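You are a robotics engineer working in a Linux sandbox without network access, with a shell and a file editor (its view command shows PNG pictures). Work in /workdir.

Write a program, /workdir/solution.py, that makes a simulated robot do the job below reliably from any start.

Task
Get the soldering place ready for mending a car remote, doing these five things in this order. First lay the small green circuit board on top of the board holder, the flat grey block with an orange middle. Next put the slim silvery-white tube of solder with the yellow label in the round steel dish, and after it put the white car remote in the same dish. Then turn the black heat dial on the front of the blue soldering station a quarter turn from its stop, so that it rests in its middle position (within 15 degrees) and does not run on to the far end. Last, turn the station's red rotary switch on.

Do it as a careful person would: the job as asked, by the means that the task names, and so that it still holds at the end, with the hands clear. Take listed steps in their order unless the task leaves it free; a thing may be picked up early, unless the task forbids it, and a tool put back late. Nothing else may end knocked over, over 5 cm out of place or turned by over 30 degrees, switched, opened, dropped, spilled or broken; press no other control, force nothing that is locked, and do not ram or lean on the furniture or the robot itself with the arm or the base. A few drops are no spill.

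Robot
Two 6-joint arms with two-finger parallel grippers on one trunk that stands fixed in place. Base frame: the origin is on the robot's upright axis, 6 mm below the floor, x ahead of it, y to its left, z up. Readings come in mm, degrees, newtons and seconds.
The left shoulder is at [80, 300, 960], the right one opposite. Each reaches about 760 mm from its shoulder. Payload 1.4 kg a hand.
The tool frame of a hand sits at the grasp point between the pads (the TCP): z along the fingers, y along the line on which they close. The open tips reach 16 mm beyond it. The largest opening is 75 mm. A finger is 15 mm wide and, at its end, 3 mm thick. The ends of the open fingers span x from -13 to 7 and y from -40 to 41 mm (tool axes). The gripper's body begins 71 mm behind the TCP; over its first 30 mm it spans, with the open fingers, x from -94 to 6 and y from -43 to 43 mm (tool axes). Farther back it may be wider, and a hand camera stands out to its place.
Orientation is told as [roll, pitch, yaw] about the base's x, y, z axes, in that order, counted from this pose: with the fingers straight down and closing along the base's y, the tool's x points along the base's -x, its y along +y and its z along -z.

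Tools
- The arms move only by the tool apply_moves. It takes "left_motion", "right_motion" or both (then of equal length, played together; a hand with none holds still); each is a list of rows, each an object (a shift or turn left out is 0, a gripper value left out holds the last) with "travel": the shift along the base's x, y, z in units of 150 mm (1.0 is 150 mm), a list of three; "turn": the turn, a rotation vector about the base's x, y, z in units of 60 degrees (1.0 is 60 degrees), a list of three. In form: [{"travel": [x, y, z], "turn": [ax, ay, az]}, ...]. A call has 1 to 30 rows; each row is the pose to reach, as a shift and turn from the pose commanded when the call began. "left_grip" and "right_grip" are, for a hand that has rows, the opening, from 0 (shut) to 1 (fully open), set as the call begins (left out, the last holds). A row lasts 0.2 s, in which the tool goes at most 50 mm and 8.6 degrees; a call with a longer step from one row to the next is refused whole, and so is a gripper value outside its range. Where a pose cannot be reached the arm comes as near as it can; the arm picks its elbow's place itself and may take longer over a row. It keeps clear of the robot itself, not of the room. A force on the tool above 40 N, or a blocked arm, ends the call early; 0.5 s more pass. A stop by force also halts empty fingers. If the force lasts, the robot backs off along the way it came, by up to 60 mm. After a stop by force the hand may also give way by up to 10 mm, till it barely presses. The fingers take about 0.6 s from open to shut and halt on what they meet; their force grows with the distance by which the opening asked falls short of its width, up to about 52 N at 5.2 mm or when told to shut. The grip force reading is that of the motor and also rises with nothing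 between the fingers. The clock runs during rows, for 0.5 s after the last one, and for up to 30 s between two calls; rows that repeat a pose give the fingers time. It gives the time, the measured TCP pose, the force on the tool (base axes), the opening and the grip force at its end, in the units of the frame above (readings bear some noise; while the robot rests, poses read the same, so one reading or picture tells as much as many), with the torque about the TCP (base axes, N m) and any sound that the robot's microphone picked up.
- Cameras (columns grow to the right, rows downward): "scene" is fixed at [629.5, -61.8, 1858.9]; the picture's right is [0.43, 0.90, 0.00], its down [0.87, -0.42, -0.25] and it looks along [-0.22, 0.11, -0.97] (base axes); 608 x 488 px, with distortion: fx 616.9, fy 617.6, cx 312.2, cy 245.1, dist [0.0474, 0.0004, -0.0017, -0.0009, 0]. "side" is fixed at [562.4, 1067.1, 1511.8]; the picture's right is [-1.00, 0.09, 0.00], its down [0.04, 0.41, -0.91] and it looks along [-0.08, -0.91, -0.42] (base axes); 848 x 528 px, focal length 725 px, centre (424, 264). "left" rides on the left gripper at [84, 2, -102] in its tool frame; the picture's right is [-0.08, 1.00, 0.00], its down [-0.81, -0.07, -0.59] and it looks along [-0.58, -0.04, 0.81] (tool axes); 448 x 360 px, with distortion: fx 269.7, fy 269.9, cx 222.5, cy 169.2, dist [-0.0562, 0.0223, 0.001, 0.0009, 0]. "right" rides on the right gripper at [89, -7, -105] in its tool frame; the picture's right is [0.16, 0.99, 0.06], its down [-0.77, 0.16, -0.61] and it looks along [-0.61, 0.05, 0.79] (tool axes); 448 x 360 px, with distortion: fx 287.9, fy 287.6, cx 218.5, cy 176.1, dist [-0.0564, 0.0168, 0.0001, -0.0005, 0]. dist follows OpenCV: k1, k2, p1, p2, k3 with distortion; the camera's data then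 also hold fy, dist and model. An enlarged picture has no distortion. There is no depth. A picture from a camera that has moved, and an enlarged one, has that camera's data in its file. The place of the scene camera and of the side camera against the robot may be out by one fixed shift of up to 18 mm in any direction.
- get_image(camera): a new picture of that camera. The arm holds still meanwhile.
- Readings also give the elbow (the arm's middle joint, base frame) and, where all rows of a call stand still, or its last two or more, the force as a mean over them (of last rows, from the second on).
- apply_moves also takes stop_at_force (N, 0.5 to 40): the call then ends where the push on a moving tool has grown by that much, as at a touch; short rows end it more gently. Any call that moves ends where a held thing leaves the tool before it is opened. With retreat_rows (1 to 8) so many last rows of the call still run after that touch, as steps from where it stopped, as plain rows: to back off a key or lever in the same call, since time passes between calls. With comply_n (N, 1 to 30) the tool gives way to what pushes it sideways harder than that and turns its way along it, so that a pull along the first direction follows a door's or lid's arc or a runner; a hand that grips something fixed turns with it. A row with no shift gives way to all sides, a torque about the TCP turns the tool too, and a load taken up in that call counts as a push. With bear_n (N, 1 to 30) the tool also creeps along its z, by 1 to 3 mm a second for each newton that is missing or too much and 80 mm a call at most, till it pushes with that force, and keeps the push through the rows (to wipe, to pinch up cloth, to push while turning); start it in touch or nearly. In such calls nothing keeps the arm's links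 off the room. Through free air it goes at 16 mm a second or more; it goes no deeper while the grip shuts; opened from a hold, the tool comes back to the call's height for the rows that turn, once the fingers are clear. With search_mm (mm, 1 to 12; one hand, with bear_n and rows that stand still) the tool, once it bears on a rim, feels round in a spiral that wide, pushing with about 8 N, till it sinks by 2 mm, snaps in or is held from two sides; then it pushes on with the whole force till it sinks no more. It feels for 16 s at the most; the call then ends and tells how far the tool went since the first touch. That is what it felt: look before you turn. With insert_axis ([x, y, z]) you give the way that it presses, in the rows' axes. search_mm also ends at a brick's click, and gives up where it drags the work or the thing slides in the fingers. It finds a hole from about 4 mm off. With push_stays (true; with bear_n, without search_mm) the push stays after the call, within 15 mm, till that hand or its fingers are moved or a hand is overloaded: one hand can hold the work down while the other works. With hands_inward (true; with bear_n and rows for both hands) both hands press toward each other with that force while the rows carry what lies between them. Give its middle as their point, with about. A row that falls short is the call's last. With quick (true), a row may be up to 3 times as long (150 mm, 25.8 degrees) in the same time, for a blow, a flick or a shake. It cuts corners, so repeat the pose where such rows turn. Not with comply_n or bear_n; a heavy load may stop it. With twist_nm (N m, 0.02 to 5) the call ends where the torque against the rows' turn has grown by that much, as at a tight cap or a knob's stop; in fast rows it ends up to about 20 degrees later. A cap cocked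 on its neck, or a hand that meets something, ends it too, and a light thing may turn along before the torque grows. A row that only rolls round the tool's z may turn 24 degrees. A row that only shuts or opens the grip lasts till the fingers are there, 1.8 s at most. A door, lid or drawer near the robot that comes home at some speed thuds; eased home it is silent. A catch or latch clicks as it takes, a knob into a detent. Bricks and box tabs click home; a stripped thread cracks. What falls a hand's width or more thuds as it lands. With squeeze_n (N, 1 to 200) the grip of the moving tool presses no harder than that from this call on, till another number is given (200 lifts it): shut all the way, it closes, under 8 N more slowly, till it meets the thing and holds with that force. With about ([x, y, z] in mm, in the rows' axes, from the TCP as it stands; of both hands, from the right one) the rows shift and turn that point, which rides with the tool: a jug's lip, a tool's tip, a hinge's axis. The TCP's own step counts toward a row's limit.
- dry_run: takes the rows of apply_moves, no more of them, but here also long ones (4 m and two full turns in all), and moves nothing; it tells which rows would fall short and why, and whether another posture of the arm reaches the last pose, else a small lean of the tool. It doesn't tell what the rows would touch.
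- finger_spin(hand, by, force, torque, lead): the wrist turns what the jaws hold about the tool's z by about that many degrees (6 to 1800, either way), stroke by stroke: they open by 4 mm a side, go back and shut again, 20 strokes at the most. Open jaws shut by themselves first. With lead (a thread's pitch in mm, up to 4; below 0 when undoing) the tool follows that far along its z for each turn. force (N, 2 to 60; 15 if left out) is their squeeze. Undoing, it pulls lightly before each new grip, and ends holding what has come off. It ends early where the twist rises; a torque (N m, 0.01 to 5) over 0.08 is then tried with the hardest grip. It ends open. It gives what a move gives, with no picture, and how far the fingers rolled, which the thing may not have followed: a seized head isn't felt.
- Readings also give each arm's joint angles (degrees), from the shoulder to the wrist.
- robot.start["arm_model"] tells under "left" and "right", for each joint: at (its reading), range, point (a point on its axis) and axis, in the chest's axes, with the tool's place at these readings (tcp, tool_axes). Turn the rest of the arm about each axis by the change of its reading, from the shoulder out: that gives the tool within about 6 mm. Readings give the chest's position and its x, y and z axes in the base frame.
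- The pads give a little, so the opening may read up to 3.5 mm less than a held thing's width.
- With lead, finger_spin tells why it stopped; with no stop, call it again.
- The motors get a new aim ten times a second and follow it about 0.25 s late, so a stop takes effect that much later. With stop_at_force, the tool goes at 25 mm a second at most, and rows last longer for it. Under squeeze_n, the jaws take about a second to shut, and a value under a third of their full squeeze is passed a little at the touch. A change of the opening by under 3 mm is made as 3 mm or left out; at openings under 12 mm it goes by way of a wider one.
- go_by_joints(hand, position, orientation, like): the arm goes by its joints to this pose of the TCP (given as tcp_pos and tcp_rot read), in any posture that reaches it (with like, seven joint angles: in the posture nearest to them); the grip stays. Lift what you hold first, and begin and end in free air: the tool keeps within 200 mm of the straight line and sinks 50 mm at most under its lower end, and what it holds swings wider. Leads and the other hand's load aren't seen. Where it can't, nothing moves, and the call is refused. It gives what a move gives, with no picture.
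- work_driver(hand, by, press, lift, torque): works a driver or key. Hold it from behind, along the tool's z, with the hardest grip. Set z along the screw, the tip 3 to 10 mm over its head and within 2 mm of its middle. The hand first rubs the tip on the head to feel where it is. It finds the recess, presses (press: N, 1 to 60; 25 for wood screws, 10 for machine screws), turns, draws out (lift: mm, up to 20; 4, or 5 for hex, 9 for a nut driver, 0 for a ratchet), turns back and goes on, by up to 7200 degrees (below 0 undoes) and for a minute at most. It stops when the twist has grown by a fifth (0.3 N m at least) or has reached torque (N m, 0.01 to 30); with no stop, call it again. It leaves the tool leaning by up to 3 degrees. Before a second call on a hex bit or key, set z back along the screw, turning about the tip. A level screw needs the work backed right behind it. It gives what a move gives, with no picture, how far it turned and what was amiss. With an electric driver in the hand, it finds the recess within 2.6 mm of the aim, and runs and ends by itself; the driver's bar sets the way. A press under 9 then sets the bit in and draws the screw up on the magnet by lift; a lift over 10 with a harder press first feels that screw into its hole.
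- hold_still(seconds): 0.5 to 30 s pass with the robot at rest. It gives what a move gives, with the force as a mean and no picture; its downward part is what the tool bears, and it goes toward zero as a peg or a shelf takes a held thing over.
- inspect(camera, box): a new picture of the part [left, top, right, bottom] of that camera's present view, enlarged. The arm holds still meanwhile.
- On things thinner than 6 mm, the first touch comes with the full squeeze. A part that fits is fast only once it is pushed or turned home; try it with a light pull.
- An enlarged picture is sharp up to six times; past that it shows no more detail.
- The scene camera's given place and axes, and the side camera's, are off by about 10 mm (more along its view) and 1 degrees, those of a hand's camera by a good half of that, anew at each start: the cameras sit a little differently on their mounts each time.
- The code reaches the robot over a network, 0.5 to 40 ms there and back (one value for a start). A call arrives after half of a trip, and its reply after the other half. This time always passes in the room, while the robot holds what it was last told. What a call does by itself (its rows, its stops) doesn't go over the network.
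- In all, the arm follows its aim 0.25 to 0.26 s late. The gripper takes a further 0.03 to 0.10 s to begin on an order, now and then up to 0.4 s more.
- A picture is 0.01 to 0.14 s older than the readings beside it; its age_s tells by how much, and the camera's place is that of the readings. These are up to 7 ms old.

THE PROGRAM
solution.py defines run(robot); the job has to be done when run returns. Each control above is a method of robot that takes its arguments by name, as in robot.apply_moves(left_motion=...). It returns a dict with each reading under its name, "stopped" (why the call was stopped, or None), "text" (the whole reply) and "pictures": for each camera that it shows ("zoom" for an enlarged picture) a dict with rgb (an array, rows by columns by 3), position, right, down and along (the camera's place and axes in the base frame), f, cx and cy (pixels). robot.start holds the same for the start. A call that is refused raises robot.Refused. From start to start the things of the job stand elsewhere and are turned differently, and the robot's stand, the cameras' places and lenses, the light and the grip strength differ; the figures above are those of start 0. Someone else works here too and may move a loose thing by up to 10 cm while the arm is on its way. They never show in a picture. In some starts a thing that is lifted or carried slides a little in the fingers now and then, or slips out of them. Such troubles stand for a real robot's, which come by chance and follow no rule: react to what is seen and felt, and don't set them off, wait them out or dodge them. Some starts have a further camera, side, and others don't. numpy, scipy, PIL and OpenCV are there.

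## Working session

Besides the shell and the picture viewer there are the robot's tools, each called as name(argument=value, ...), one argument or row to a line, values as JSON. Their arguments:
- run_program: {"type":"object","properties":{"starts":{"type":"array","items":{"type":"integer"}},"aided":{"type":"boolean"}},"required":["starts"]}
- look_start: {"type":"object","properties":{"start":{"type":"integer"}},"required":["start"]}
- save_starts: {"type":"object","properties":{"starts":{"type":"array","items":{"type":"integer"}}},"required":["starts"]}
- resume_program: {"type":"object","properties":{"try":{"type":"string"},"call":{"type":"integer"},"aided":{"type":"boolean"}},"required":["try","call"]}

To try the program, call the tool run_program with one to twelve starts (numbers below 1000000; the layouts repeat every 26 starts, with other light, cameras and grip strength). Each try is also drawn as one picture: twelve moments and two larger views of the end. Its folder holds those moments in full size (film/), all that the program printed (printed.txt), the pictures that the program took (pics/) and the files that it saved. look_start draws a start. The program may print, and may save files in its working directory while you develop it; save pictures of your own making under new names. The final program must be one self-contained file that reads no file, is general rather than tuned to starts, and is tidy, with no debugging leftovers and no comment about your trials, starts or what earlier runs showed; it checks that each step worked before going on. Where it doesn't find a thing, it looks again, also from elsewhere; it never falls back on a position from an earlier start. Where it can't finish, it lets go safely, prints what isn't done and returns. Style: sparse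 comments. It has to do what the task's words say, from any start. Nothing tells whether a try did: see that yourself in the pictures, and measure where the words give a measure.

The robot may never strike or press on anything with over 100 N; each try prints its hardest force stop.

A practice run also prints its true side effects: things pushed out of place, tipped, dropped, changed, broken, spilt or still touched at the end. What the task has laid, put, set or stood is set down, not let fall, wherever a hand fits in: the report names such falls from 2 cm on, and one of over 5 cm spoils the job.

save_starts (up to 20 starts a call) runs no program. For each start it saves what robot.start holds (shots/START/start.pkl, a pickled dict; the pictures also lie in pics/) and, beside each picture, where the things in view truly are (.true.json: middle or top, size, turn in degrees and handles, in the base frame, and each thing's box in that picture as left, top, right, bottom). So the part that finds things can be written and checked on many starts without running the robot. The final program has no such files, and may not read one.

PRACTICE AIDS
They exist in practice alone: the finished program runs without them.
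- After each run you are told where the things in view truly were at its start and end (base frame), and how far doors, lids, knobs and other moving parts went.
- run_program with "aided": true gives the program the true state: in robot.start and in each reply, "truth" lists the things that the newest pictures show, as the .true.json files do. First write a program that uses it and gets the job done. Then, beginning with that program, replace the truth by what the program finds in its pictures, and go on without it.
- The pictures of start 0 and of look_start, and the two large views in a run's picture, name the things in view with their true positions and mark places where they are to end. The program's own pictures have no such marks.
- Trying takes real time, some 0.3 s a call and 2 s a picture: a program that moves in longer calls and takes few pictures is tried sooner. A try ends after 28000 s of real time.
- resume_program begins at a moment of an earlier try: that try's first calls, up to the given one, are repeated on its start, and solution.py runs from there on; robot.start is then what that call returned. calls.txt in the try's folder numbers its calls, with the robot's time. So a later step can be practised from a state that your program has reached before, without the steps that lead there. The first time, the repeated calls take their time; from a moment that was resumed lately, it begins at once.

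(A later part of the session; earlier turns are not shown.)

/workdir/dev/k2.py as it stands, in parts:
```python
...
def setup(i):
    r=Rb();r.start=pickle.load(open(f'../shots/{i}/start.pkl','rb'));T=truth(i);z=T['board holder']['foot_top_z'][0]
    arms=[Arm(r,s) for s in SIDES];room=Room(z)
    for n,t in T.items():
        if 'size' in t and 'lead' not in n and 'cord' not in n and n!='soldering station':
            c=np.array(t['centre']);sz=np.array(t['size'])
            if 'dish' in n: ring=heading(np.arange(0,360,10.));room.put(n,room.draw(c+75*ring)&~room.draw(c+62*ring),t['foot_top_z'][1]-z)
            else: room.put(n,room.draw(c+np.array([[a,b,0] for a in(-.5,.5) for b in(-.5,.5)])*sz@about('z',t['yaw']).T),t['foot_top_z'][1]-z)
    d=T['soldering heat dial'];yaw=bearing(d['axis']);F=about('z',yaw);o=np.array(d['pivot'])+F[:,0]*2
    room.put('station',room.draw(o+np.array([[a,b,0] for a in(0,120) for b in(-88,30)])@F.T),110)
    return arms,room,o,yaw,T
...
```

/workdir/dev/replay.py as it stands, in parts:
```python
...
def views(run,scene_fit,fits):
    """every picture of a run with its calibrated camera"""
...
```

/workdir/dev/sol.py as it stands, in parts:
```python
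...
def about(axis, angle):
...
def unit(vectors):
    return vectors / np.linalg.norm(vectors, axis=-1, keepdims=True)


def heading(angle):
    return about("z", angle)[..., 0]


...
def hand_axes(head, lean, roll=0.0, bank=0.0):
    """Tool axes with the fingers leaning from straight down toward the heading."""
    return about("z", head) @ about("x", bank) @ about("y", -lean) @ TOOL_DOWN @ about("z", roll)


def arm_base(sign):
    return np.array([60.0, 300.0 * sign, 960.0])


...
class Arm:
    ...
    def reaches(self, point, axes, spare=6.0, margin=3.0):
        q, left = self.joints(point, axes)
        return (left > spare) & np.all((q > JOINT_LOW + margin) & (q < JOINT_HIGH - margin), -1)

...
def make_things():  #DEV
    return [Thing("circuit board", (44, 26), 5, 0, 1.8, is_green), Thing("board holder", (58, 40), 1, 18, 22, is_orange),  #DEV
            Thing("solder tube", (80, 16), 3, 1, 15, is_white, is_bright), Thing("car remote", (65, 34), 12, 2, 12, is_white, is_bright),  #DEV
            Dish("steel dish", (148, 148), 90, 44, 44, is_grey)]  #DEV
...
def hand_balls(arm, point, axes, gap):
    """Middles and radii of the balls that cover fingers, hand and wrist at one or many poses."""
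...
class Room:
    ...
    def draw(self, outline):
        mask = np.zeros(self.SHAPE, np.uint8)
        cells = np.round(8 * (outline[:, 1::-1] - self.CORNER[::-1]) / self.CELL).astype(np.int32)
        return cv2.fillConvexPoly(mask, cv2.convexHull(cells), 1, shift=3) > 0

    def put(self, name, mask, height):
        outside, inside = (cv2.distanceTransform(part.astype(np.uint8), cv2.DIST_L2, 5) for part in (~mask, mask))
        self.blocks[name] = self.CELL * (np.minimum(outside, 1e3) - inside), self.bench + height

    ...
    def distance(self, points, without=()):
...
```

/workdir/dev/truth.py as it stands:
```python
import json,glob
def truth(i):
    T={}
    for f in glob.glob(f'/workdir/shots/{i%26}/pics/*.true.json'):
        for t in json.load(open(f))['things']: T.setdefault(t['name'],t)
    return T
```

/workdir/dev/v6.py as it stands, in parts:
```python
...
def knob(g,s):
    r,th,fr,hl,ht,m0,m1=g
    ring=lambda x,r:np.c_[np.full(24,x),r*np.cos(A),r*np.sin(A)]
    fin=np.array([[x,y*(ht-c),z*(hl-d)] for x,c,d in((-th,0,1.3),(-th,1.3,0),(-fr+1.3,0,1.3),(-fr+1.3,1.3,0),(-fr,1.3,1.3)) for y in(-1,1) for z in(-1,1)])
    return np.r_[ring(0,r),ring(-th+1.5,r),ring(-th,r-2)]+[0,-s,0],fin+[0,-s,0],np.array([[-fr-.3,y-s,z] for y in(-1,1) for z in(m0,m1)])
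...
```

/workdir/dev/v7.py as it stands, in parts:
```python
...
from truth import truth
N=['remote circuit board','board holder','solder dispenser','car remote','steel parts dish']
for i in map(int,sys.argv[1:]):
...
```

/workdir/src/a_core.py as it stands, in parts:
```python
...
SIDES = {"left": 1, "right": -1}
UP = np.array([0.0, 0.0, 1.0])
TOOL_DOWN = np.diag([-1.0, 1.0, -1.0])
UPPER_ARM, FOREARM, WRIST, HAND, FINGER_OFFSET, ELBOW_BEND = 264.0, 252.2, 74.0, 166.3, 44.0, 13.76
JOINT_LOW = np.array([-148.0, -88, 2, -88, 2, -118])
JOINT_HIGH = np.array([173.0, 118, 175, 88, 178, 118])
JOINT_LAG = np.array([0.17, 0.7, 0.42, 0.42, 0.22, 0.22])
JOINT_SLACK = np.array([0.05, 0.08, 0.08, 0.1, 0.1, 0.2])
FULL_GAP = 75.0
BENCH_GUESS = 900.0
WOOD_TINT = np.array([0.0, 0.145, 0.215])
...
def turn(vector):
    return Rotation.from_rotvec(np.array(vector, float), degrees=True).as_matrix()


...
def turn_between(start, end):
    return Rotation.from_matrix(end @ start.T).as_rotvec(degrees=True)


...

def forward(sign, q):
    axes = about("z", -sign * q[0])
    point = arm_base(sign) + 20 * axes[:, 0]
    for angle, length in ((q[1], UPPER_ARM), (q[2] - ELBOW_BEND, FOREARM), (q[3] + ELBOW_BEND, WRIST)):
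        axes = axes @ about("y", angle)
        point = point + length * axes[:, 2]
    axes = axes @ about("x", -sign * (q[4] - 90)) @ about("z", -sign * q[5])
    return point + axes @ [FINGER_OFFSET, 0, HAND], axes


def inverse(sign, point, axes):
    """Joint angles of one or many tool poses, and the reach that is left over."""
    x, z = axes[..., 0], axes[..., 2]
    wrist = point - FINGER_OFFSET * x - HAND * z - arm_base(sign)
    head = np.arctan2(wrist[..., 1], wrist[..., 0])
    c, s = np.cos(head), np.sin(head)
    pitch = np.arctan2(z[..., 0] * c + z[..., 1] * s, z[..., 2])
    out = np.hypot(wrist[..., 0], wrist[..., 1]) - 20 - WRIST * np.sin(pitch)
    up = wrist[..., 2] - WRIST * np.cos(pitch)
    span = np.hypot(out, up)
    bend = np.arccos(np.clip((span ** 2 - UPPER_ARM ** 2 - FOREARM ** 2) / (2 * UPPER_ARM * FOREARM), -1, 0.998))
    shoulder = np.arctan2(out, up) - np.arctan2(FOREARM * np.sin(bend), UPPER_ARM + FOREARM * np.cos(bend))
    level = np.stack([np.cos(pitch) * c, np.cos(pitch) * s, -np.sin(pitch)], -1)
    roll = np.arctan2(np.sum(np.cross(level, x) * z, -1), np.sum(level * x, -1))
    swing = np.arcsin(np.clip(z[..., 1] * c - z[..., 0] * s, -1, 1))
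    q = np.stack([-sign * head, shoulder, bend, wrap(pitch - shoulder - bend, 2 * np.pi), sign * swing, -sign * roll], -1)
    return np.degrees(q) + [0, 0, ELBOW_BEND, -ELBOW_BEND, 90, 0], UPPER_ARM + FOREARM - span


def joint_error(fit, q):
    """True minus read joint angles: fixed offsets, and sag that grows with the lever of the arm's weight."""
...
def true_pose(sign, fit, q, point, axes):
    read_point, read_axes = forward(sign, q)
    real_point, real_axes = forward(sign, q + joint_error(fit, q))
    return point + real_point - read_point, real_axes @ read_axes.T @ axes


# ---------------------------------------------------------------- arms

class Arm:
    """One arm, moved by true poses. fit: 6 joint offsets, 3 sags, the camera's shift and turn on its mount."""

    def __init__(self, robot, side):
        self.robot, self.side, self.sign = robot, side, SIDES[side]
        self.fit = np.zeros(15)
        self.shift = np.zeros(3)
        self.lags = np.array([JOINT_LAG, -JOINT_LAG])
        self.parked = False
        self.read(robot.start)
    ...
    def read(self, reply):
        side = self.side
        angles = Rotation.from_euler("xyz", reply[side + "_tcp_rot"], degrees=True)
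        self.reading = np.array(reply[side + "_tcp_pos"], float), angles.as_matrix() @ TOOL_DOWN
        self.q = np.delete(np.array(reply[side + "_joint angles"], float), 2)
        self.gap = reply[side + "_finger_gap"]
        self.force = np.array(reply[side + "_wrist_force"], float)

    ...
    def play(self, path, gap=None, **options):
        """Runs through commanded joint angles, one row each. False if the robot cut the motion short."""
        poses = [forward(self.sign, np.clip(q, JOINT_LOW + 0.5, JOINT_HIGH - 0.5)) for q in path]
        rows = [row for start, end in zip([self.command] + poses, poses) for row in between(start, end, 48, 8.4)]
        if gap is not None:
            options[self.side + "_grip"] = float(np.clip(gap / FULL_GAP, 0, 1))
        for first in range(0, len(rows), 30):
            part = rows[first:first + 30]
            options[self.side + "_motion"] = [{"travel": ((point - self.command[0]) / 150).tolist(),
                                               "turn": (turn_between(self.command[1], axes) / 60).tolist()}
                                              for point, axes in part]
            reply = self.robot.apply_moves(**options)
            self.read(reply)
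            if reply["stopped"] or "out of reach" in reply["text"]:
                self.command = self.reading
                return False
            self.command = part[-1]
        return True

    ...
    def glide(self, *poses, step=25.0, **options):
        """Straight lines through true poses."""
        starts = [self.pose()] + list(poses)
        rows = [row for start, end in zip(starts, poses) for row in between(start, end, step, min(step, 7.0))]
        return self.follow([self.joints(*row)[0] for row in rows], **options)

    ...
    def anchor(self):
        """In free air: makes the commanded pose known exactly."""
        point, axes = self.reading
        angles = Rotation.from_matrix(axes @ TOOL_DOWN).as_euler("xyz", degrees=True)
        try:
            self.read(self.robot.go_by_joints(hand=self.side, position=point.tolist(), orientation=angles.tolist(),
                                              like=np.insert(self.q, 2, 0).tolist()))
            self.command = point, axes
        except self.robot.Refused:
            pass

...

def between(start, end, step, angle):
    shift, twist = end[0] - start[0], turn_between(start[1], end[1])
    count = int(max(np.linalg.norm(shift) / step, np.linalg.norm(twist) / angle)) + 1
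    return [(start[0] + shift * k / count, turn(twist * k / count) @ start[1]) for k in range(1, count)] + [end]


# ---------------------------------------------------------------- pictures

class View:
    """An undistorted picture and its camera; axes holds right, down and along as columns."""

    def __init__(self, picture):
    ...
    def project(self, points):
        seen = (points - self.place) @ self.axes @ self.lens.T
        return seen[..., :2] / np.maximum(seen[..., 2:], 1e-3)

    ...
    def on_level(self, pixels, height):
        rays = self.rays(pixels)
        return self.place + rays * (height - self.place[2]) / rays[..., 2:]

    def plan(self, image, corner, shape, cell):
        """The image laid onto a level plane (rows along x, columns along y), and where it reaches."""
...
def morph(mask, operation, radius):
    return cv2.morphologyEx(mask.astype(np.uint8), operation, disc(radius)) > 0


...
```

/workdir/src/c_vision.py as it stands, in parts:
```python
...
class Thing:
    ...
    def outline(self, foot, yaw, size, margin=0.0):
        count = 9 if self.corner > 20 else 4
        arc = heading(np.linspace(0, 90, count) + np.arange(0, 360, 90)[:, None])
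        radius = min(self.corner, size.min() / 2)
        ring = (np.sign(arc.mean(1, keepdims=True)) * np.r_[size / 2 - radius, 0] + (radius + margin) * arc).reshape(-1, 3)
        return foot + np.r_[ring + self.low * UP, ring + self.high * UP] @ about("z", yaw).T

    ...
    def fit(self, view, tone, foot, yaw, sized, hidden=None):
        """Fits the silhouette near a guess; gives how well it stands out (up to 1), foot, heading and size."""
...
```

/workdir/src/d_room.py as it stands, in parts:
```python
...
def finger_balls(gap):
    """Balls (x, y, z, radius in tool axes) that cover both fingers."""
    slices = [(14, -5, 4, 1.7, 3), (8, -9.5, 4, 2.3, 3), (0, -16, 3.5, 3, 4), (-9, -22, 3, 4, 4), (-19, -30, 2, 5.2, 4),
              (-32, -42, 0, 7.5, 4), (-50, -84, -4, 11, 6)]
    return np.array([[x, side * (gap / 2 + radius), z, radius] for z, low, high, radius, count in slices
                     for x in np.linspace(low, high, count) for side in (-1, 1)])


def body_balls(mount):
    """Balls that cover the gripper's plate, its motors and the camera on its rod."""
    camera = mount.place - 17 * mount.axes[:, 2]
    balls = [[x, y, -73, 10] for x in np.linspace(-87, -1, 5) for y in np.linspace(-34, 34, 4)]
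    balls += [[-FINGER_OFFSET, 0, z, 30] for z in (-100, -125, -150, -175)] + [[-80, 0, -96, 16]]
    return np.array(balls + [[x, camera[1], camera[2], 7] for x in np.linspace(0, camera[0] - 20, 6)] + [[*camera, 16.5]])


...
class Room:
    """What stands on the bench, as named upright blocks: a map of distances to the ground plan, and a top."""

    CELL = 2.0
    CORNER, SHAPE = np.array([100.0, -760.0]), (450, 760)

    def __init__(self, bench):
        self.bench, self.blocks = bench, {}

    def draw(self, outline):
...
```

View /tmp/a.png

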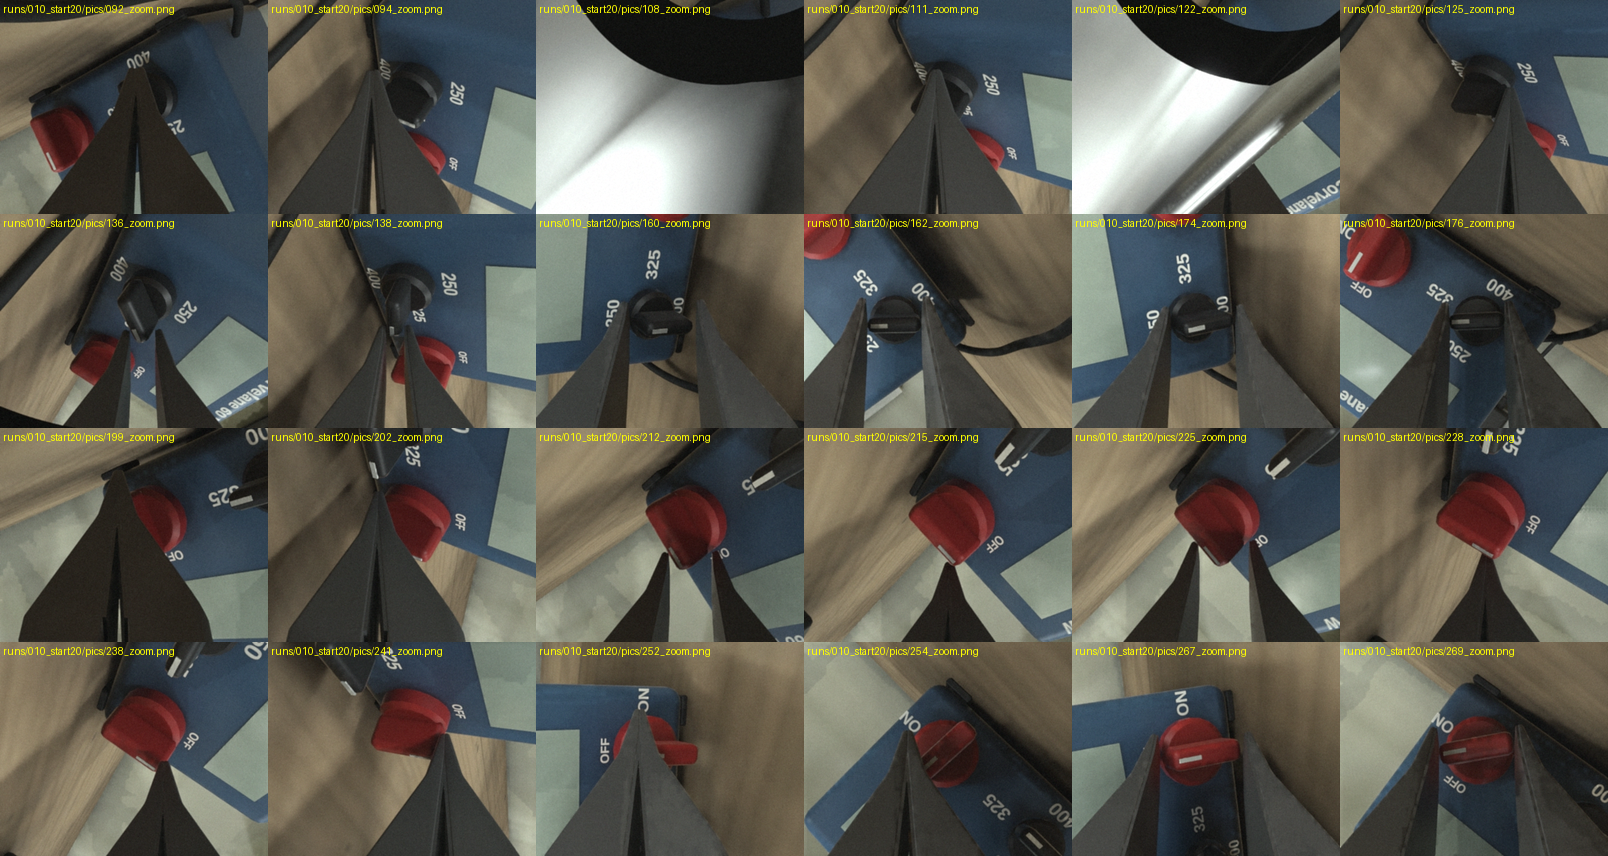

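```bash
cd /workdir
cd dev; cat > k3.py <<'E'
from k2 import *
PS,AL=np.meshgrid(np.arange(-40,41,5.),np.arange(12,49,1.5),indexing='ij')
def poses(ang,ends):
    z=hand_axes(PS,90-AL)[...,2];F=about('x',ang);n,u=F[:,1],F[:,2]
    y=unit(unit(n-z*(z@n)[...,None])+unit(np.cross(u,z)));A=np.stack([np.cross(y,z),y,z],-1)
    half=13 if ends else 6
    deep=np.maximum(-7*A[...,0,0],6*A[...,0,0])+half*np.abs(y[...,0])
    tip=np.array([-19.5,0,0])+z*((8-deep)/z[...,0])[...,None]+(0 if ends else 2.5)*u
    return tip-16*z,A,np.degrees(np.arcsin(y[...,0])),np.degrees(np.arcsin(-A[...,0,0]))
SH=np.array([[0,0,0]]+[r*heading(a) for r in(15,30,42,60,80,100) for a in range(0,360,30)])
def feas(arm,room,o,yaw,angs,ends):
    F=about('z',yaw);reach=None
    for a in angs:
        p,A,t,s=poses(a,ends);p=o+p@F.T;A=F@A
        ok=arm.reaches(p,A,1.5,2)&(np.abs(t)<(21 if ends else 33 if a>20 else 24))&(s<43)&(s>-25)
        if not ok.any(): return np.zeros(len(SH),bool)
        m,r=hand_balls(arm,p[ok],A[ok],24);m,r=m[:,r>6],r[r>6]
        c=(room.distance(m,('steel parts dish','station','car remote','solder dispenser','remote circuit board'))-r).min(1)>3.5
        g=np.zeros((len(SH),)+PS.shape,bool);m=m[c];ok[ok]=c
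        low=(m[...,2]-r<room.dish[2]+8).any(0);m,r=m[:,low],r[low]
        for k,sh in enumerate(SH):
            d=np.maximum(np.linalg.norm(m[...,:2]-(room.dish+sh)[:2],axis=-1)-75,0)
            g[k][ok]=(np.hypot(d,np.maximum(m[...,2]-room.dish[2],0))-r).min(1,initial=99)>6
        reach=g if reach is None else g&ndimage.maximum_filter(reach,(1,3,5))
    return reach.any((1,2))
for i in map(int,sys.argv[1:]):
    arms,room,o,yaw,T=setup(i);F=about('z',yaw);t=T['steel parts dish'];room.dish=np.r_[t['centre'][:2],t['foot_top_z'][1]]
    out=[[],[]];way=unit(np.r_[(arm_base(1)-o)[:2],0])
    for pull in range(0,101,10):
        oo=o+pull*way;room.put('station',room.draw(oo+np.array([[a,b,0] for a in(-24,120) for b in(-88,30)])@F.T),110)
        free=room.distance((room.dish+SH)*[1,1,0]+[0,0,room.bench+3],('bench','steel parts dish','car remote','solder dispenser','remote circuit board'))>80;free[0]=True
        fl=[np.any([feas(a,room,oo+F@[0,y,0],yaw,range(10,71,10),0) for a in arms],0) for y in(0,-58)]
        en=[np.any([feas(a,room,oo+F@[0,y,0],yaw,range(-85,-34,10),1) for a in arms],0) for y in(0,-58)]
        for k,ok in enumerate([fl[0]&fl[1]&free,(fl[0]|en[0])&(fl[1]|en[1])&free]):
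            if ok.any():
                r=round(np.linalg.norm(SH[ok.argmax()]))
                if not out[k] or r<out[k][-1][1]: out[k].append((pull,r))
        if out[0] and out[0][-1][1]==0: break
    print(i,o.round()[:2],'dish',(room.dish-o)[:2].round(),'flat',out[0],'both',out[1],flush=True)
E
python3 k3.py $(seq 0 12) > /tmp/o1 & python3 k3.py $(seq 13 25) > /tmp/o2; wait; cat /tmp/o1 /tmp/o2
```

```text
0 [753.  95.] dish [-227.  113.] flat [(30, 30), (60, 15), (80, 0)] both [(0, 0)]
1 [711. 176.] dish [-168.   79.] flat [(0, 30), (10, 15), (30, 0)] both [(0, 30), (10, 15), (30, 0)]
2 [766.  10.] dish [-262.  121.] flat [(40, 30), (70, 15)] both [(30, 0)]
3 [720. 170.] dish [-132.   79.] flat [(0, 15), (10, 0)] both [(0, 15), (10, 0)]
4 [742.  25.] dish [-139.   44.] flat [(20, 100), (40, 42)] both [(0, 80), (40, 42)]
5 [708.  48.] dish [-284.  113.] flat [(0, 0)] both [(0, 0)]
6 [736.  19.] dish [-284.   32.] flat [(20, 0)] both [(0, 0)]
7 [809.  43.] dish [-232.  104.] flat [(90, 80), (100, 60)] both [(70, 30)]
8 [744.  64.] dish [-204.  121.] flat [(20, 42), (30, 30), (50, 15), (80, 0)] both [(0, 0)]
9 [793.  28.] dish [-151.   56.] flat [(70, 100), (80, 80)] both [(60, 100), (80, 80)]
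10 [810. 246.] dish [-152.   38.] flat [(50, 60), (70, 42)] both [(20, 80), (50, 60), (70, 42)]
11 [709. 137.] dish [-171.   -0.] flat [(0, 100), (20, 80), (60, 60)] both [(0, 60)]
12 [743.  -9.] dish [-185.  -21.] flat [(30, 100), (60, 80)] both [(0, 80), (30, 60)]
13 [728. 178.] dish [-165.   81.] flat [(0, 30), (10, 15), (30, 0)] both [(0, 30), (10, 15), (30, 0)]
14 [730.  49.] dish [-176.   13.] flat [(10, 80)] both [(0, 42)]
15 [816.  53.] dish [-273.  114.] flat [(90, 60)] both [(70, 0)]
16 [791. 119.] dish [-269.   81.] flat [(60, 42), (100, 30)] both [(20, 0)]
17 [743. 125.] dish [-122.   76.] flat [(0, 42), (10, 30), (20, 15)] both [(0, 42), (10, 30), (20, 15)]
18 [779. 221.] dish [-158.   38.] flat [(20, 60), (50, 42)] both [(0, 60), (50, 42)]
19 [813.  83.] dish [-245.   69.] flat [(80, 100), (90, 80)] both [(60, 15)]
20 [716. 107.] dish [-260.   91.] flat [(0, 0)] both [(0, 0)]
21 [782. 113.] dish [-115.   88.] flat [(50, 30), (80, 0)] both [(20, 80), (30, 30), (80, 0)]
22 [706. 176.] dish [-133.  106.] flat [(0, 0)] both [(0, 0)]
23 [744. 171.] dish [-135.   34.] flat [(0, 60), (30, 42)] both [(0, 60), (30, 42)]
24 [720.  33.] dish [-228.   91.] flat [(0, 30), (30, 0)] both [(0, 0)]
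25 [703.  96.] dish [-186.  117.] flat [(0, 0)] both [(0, 0)]
```

```bash
cd /workdir && python3 - <<'E'
s=open('src/a_core.py').read()
a=s.index('def forward(');b=s.index('def inverse(')
s=s[:a]+'''def forward(sign, q):
    axes = about("z", -sign * q[..., 0])
    point = arm_base(sign) + 20 * axes[..., 0]
    for angle, length in ((q[..., 1], UPPER_ARM), (q[..., 2] - ELBOW_BEND, FOREARM), (q[..., 3] + ELBOW_BEND, WRIST)):
        axes = axes @ about("y", angle)
        point = point + length * axes[..., 2]
    axes = axes @ about("x", -sign * (q[..., 4] - 90)) @ about("z", -sign * q[..., 5])
    return point + axes @ [FINGER_OFFSET, 0, HAND], axes


'''+s[b:]
a=s.index('# ---------------------------------------------------------------- arms');b=s.index('# ---------------------------------------------------------------- pictures')
s=s[:a]+'''def between(start, end, step, angle):
    shift, twist = end[0] - start[0], turn_between(start[1], end[1])
    count = int(max(np.linalg.norm(shift) / step, np.linalg.norm(twist) / angle)) + 1
    return [(start[0] + shift * k / count, turn(twist * k / count) @ start[1]) for k in range(1, count)] + [end]


def box_corners(*spans):
    return np.array(list(itertools.product(*spans)), float)


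'''+s[b:]
s=s.replace("FULL_GAP = 75.0\n","FULL_GAP, TIP = 75.0, 16.0\n")
open('src/a_core.py','w').write(s)
E
mv src/b_rig.py src/d_rig.py; mv src/c_vision.py src/e_vision.py; rm src/d_room.py
cat > src/b_room.py <<'E'


# ---------------------------------------------------------------- clearance

def finger_balls(gap):
    """Balls (x, y, z, radius in tool axes) that cover both fingers."""
    slices = [(14, -5, 4, 1.7, 3), (8, -9.5, 4, 2.3, 3), (0, -16, 3.5, 3, 4), (-9, -22, 3, 4, 4), (-19, -30, 2, 5.2, 4),
              (-32, -42, 0, 7.5, 4), (-50, -84, -4, 11, 6)]
    return np.array([[x, side * (gap / 2 + radius), z, radius] for z, low, high, radius, count in slices
                     for x in np.linspace(low, high, count) for side in (-1, 1)])


def body_balls(mount):
    """Balls that cover the gripper's plate, its motors and the camera on its rod."""
    camera = mount.place - 17 * mount.axes[:, 2]
    balls = [[x, y, -73, 10] for x in np.linspace(-87, -1, 5) for y in np.linspace(-34, 34, 4)]
    balls += [[-FINGER_OFFSET, 0, z, 30] for z in (-100, -125, -150, -175)] + [[-80, 0, -96, 16]]
    return np.array(balls + [[x, camera[1], camera[2], 7] for x in np.linspace(0, camera[0] - 20, 6)] + [[*camera, 16.5]])


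class Room:
    """What stands on the bench, as named upright blocks: a map of distances to the ground plan, and a top."""

    CELL = 2.0
    CORNER, SHAPE = np.array([100.0, -760.0]), (450, 760)

    def __init__(self, bench):
        self.bench, self.blocks = bench, {}
        self.front = np.zeros(2)

    def draw(self, outline):
        cells = np.round(8 * (outline[:, 1::-1] - self.CORNER[::-1]) / self.CELL).astype(np.int32)
        return cv2.fillConvexPoly(np.zeros(self.SHAPE, np.uint8), cv2.convexHull(cells), 1, shift=3) > 0

    def put(self, name, mask, top):
        outside, inside = (cv2.distanceTransform(part.astype(np.uint8), cv2.DIST_L2, 5) for part in (~mask, mask))
        self.blocks[name] = self.CELL * (np.minimum(outside, 1e3) - inside), top

    def enter(self, thing):
        hull = thing.hull()
        self.put(thing.name, self.draw(hull), hull[:, 2].max())
        if thing.hollow:
            self.put(thing.name, self.draw(hull) & (self.blocks[thing.name][0] > -9), hull[:, 2].max())

    def read(self, views, known):
        """Finds the bench's front edge and takes each unknown thing to be as high as it is wide."""
        seen, wood = np.zeros(self.SHAPE, bool), np.zeros(self.SHAPE, bool)
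        for view in views:
            tone, inside = view.plan(view.tone, np.r_[self.CORNER, self.bench], self.SHAPE, self.CELL)
            seen, wood = seen | inside, wood | inside & (is_wood(tone) > 0)
        parts, _ = ndimage.label(morph(morph(wood, cv2.MORPH_CLOSE, 3), cv2.MORPH_OPEN, 6))
        self.find_front(parts == np.bincount(parts.ravel(), parts.ravel() > 0).argmax())
        ground = self.CORNER + self.CELL * np.moveaxis(np.indices(self.SHAPE), 0, -1)
        strange = ~wood & (self.inland(ground) > 8)
        for thing in known:
            shade = views[0].on_level(views[0].project(thing.hull()), self.bench)
            strange &= ~morph(self.draw(shade), cv2.MORPH_DILATE, 5)
            self.enter(thing)
        width = 2 * self.CELL * cv2.distanceTransform(strange.astype(np.uint8), cv2.DIST_L2, 5)
        for name, least, height in (("small things", 22, 38), ("large things", 52, 70), ("machines", 150, 185)):
            reach = self.CELL * cv2.distanceTransform((width < least).astype(np.uint8), cv2.DIST_L2, 5)
            self.put(name, strange & (reach < 0.7 * least) & (seen | (self.inland(ground) > 70)), self.bench + height)

    def find_front(self, top):
        columns = np.flatnonzero(top.any(0))
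        x, y = (self.CORNER + self.CELL * np.c_[top.argmax(0)[columns], columns]).T
        lines = [np.polyfit(y[[i, j]], x[[i, j]], 1) for i, j in itertools.combinations(range(0, len(x), 25), 2)]
        self.front = max(lines, key=lambda line: np.sum(np.abs(np.polyval(line, y) - x) < 4) * (abs(line[0]) < 0.4))

    def inland(self, points):
        return points[..., 0] - np.polyval(self.front, points[..., 1])

    def distance(self, points, without=()):
        nearest = np.full(points.shape[:-1], 1e3) if "bench" in without else points[..., 2] - self.bench
        cells = np.round((points[..., :2] - self.CORNER) / self.CELL).astype(int)
        cells = np.ravel_multi_index((cells[..., 0], cells[..., 1]), self.SHAPE, mode="clip")
        for name, (distances, top) in self.blocks.items():
            if name not in without:
                nearest = np.minimum(nearest, block_distance(distances.ravel()[cells], points[..., 2] - top))
        return nearest

    def clearance(self, arm, point, axes, gap, touching=(), without=()):
        """The hand's least distance from the room; fingers and load may meet the blocks named in touching."""
        middles, radii = arm.balls(point, axes, gap)
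        fine = radii < 6
        return np.minimum((self.distance(middles[..., fine, :], (*touching, *without)) - radii[fine]).min(-1),
                          (self.distance(middles[..., ~fine, :], without) - radii[~fine]).min(-1))


def block_distance(aside, above):
    return np.where((aside > 0) & (above > 0), np.hypot(aside, above), np.maximum(aside, above))


E
cat > src/c_arm.py <<'E'
# ---------------------------------------------------------------- arms

class Arm:
    """One arm, moved by true poses. fit: 6 joint offsets, 3 sags, the camera's shift and turn on its mount."""

    def __init__(self, robot, side):
        self.robot, self.side, self.sign = robot, side, SIDES[side]
        self.fit, self.shift = np.zeros(15), np.zeros(3)
        self.lags = JOINT_LAG.copy()
        self.load = np.zeros((0, 4))
        self.parked = self.adrift = False
        self.read(robot.start)
        self.command = point, axes = self.reading
        self.mount = View(robot.start["pictures"][side])
        self.mount.place, self.mount.axes = (self.mount.place - point) @ axes, axes.T @ self.mount.axes

    def read(self, reply):
        side = self.side
        angles = Rotation.from_euler("xyz", reply[side + "_tcp_rot"], degrees=True)
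        self.reading = np.array(reply[side + "_tcp_pos"], float), angles.as_matrix() @ TOOL_DOWN
        self.q = np.delete(np.array(reply[side + "_joint angles"], float), 2)
        self.gap = reply[side + "_finger_gap"]

    def pose(self):
        point, axes = true_pose(self.sign, self.fit, self.q, *self.reading)
        return point + self.shift, axes

    def joints(self, point, axes):
        """The joint readings at a true pose."""
        q = inverse(self.sign, point - self.shift, axes)[0]
        return q - joint_error(self.fit, q - self.fit[:6])

    def lead(self):
        return inverse(self.sign, *self.command)[0] - self.joints(*self.pose())

    def reaches(self, point, axes, spare=4.0, margin=3.0):
        q = self.joints(point, axes)
        within = np.all((q > JOINT_LOW + margin) & (q < JOINT_HIGH - margin), -1) & (q[..., 2] > ELBOW_BEND + 6)
        return within & (inverse(self.sign, point - self.shift, axes)[1] > spare)

    def balls(self, point, axes, gap):
        """Middles and radii of balls that cover fingers, load, hand and wrist at one or many poses."""
        balls = np.r_[finger_balls(gap), self.load, body_balls(self.mount)]
        middles = point[..., None, :] + balls[:, :3] @ np.swapaxes(axes, -1, -2)
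        wrist = point - FINGER_OFFSET * axes[..., 0] - HAND * axes[..., 2]
        across = unit(np.cross(UP, wrist - arm_base(self.sign)))
        outer = unit(np.cross(axes[..., 2], across))
        motors = np.stack([wrist + 35 * outer, wrist + 65 * outer, wrist - WRIST * np.cross(across, outer)], -2)
        return np.concatenate([middles, motors], -2), np.r_[balls[:, 3], 35, 37, 42]

    def play(self, path, gap=None, **options):
        """Runs through commanded joint angles, one row each. False if the robot cut the motion short."""
        poses = [forward(self.sign, np.clip(q, JOINT_LOW + 0.5, JOINT_HIGH - 0.5)) for q in path]
        rows = [row for start, end in zip([self.command] + poses, poses) for row in between(start, end, 48, 8.4)]
        if gap is not None:
            options[self.side + "_grip"] = float(np.clip(gap / FULL_GAP, 0, 1))
        self.parked = False
        for first in range(0, len(rows), 30):
            part = rows[first:first + 30]
            options[self.side + "_motion"] = [{"travel": ((point - self.command[0]) / 150).tolist(),
                                               "turn": (turn_between(self.command[1], axes) / 60).tolist()}
                                              for point, axes in part]
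            reply = self.robot.apply_moves(**options)
            self.read(reply)
            if reply["stopped"] or "out of reach" in reply["text"]:
                self.command, self.adrift = self.reading, True
                return False
            self.command = part[-1]
        return True

    def follow(self, path, **options):
        """Runs through wanted joint readings, leading each moving joint by the lag that its friction causes."""
        last, held = self.joints(*self.pose()), inverse(self.sign, *self.command)[0]
        way, rows = np.zeros(6), []
        for q in path:
            moving = np.abs(q - last) > JOINT_SLACK
            way, last = np.where(moving, np.sign(q - last), way), np.where(moving, q, last)
            rows.append(np.where(way == 0, held, q + way * self.lags))
        return self.play(rows + rows[-1:], **options)

    def glide(self, *poses, step=20.0, **options):
        """Straight lines through true poses."""
        starts = [self.pose()] + list(poses)
        rows = [row for start, end in zip(starts, poses) for row in between(start, end, step, min(step, 7.0))]
        return self.follow([self.joints(*row) for row in rows], **options)

    def rise(self, height, **options):
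        point, axes = self.pose()
        if self.reaches(point + height * UP, axes, 1, 1):
            return self.glide((point + height * UP, axes), step=12, **options)
        angle = np.degrees(height / np.linalg.norm(point - arm_base(self.sign)))
        return self.follow(self.joints(point, axes) + np.linspace(0, angle, 6)[1:, None] * SHOULDER_UP, **options)

    def travel(self, room, point, axes, gap=None, margin=16.0):
        """By the joints to a true pose, with the shoulder raised wherever the way is not clear."""
        if self.adrift:
            self.rise(40)
            self.anchor()
        start, end = inverse(self.sign, *self.pose())[0], inverse(self.sign, point, axes)[0]
        points, frames = forward(self.sign, np.linspace(start, end, 11))
        count = 10 * max(np.linalg.norm(np.diff(points, axis=0), axis=1).max() / 32,
                         max(np.linalg.norm(turn_between(a, b)) for a, b in zip(frames, frames[1:])) / 7.5)
        path, lifts = np.linspace(start, end, int(count) + 2), np.arange(26.0)
        clear = room.clearance(self, *forward(self.sign, path[:, None] + lifts[:, None] * SHOULDER_UP), max(self.gap, gap or 0))
        taper = 6.0 * np.arange(len(path))
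        needed = np.minimum(margin, np.minimum(clear[0, 0] + taper, clear[-1, 0] + taper[::-1]))
        lift = ndimage.maximum_filter1d(lifts[(np.minimum(clear, needed[:, None]) - 0.1 * lifts).argmax(1)], 3)
        lift = np.minimum(np.maximum.accumulate(lift), np.maximum.accumulate(lift[::-1])[::-1])
        if lift.max() > 8: print('   travel lift', lift.max(), 'clear', clear[np.arange(len(path)), lift.astype(int)].min().round())  #DEV
        path = self.joints(*forward(self.sign, np.r_[path + lift[:, None] * SHOULDER_UP, [end]]))
        if not self.follow(np.r_[path[:1], path], gap=gap):
            return False
        if np.any(np.abs(self.lead()) > 2.5 * JOINT_LAG + 0.5):
            print('   strayed', self.lead())  #DEV
            self.anchor()
            return self.glide((point, axes))
        return True

    def settle(self, point, axes, within=1.0, tries=4):
        """Nudges the joints, the light ones first, until friction no longer keeps the tool off the point."""
        for _ in range(tries):
            now, error, lead = self.joints(*self.pose()), point - self.pose()[0], self.lead()
            print('      settle', error.round(1))  #DEV
            if np.linalg.norm(error) < within:
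                break
            levers = (forward(self.sign, now + np.diag(JOINT_EASE))[0] - forward(self.sign, now)[0]).T
            change = JOINT_EASE * (levers.T @ np.linalg.solve(levers @ levers.T + 0.05 * np.eye(3), error))
            way = np.sign(change)
            nudged = change + way * np.maximum(way * lead, 0.6 * self.lags)
            self.play([now + np.where(np.abs(change) > 0.7 * JOINT_SLACK, nudged, lead)] * 2)

    def grip(self, gap, rows=3, **options):
        return self.play([inverse(self.sign, *self.command)[0]] * rows, gap=gap, **options)

    def relax(self):
        """Takes the push out of the joints."""
        self.play([self.joints(*self.pose())])

    def anchor(self):
        """In free air: makes the commanded pose known exactly."""
        point, axes = self.reading
        angles = Rotation.from_matrix(axes @ TOOL_DOWN).as_euler("xyz", degrees=True)
        self.adrift = False
        try:
            self.read(self.robot.go_by_joints(hand=self.side, position=point.tolist(), orientation=angles.tolist(),
                                              like=np.insert(self.q, 2, 0).tolist()))
            self.command = point, axes
        except self.robot.Refused:
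            print('   anchor refused')  #DEV
            self.command = self.reading

    def park(self, room):
        if self.parked:
            return
        self.shift = np.zeros(3)
        for _ in range(3):
            if self.pose()[0][2] < room.bench + 80:
                self.rise(room.bench + 100 - self.pose()[0][2])
            if self.travel(room, np.array([215.0, 500.0 * self.sign, BENCH_GUESS + 150]), hand_axes(52 * self.sign, 15), margin=35):
                break
        self.anchor()
        self.parked = True


E
python3 - <<'E'
s=open('/workdir/src/a_core.py').read()
s=s.replace("FULL_GAP, TIP","JOINT_EASE = np.array([0.1, 0.12, 0.25, 0.45, 0.6, 0.0])\nSHOULDER_UP = np.array([0.0, -1, 0, 0, 0, 0])\nFULL_GAP, TIP")
open('/workdir/src/a_core.py','w').write(s)
import json,glob,numpy as np
S={}
for i in range(36):
    T={}
    for f in glob.glob(f'/workdir/shots/{i}/pics/*.true.json'):
        for t in json.load(open(f))['things']: T.setdefault(t['name'],t)
    for n,t in T.items():
        if 'size' in t and 'lead' not in n and 'cord' not in n: S.setdefault(n,set()).add(tuple(map(int,t['size']))+((t['tilt'],) if 'dish' not in n else ()))
for n,v in S.items(): print(n,sorted(v)[:22])
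E
```

```text
remote circuit board [(44, 26, 3, 0)]
board holder [(93, 82, 23, 0), (94, 83, 23, 0), (94, 86, 21, 0), (95, 79, 22, 0), (95, 85, 22, 0), (96, 78, 23, 0), (96, 80, 23, 0), (96, 85, 22, 0), (98, 76, 22, 0), (98, 78, 22, 0), (98, 84, 22, 0), (99, 83, 23, 0), (100, 83, 23, 0), (101, 85, 22, 0), (102, 82, 23, 0), (102, 83, 24, 0), (103, 86, 21, 0), (103, 86, 22, 0), (104, 86, 21, 0), (105, 75, 21, 0), (105, 79, 23, 0), (106, 76, 20, 0)]
solder dispenser [(115, 16, 16, 0), (115, 16, 16, 90)]
steel parts dish [(150, 146, 42)]
car remote [(65, 34, 14, 0)]
grimy lock cylinder [(33, 33, 32, 0)]
iron rest [(180, 80, 58, 0)]
soldering iron [(180, 18, 18, 0)]
```

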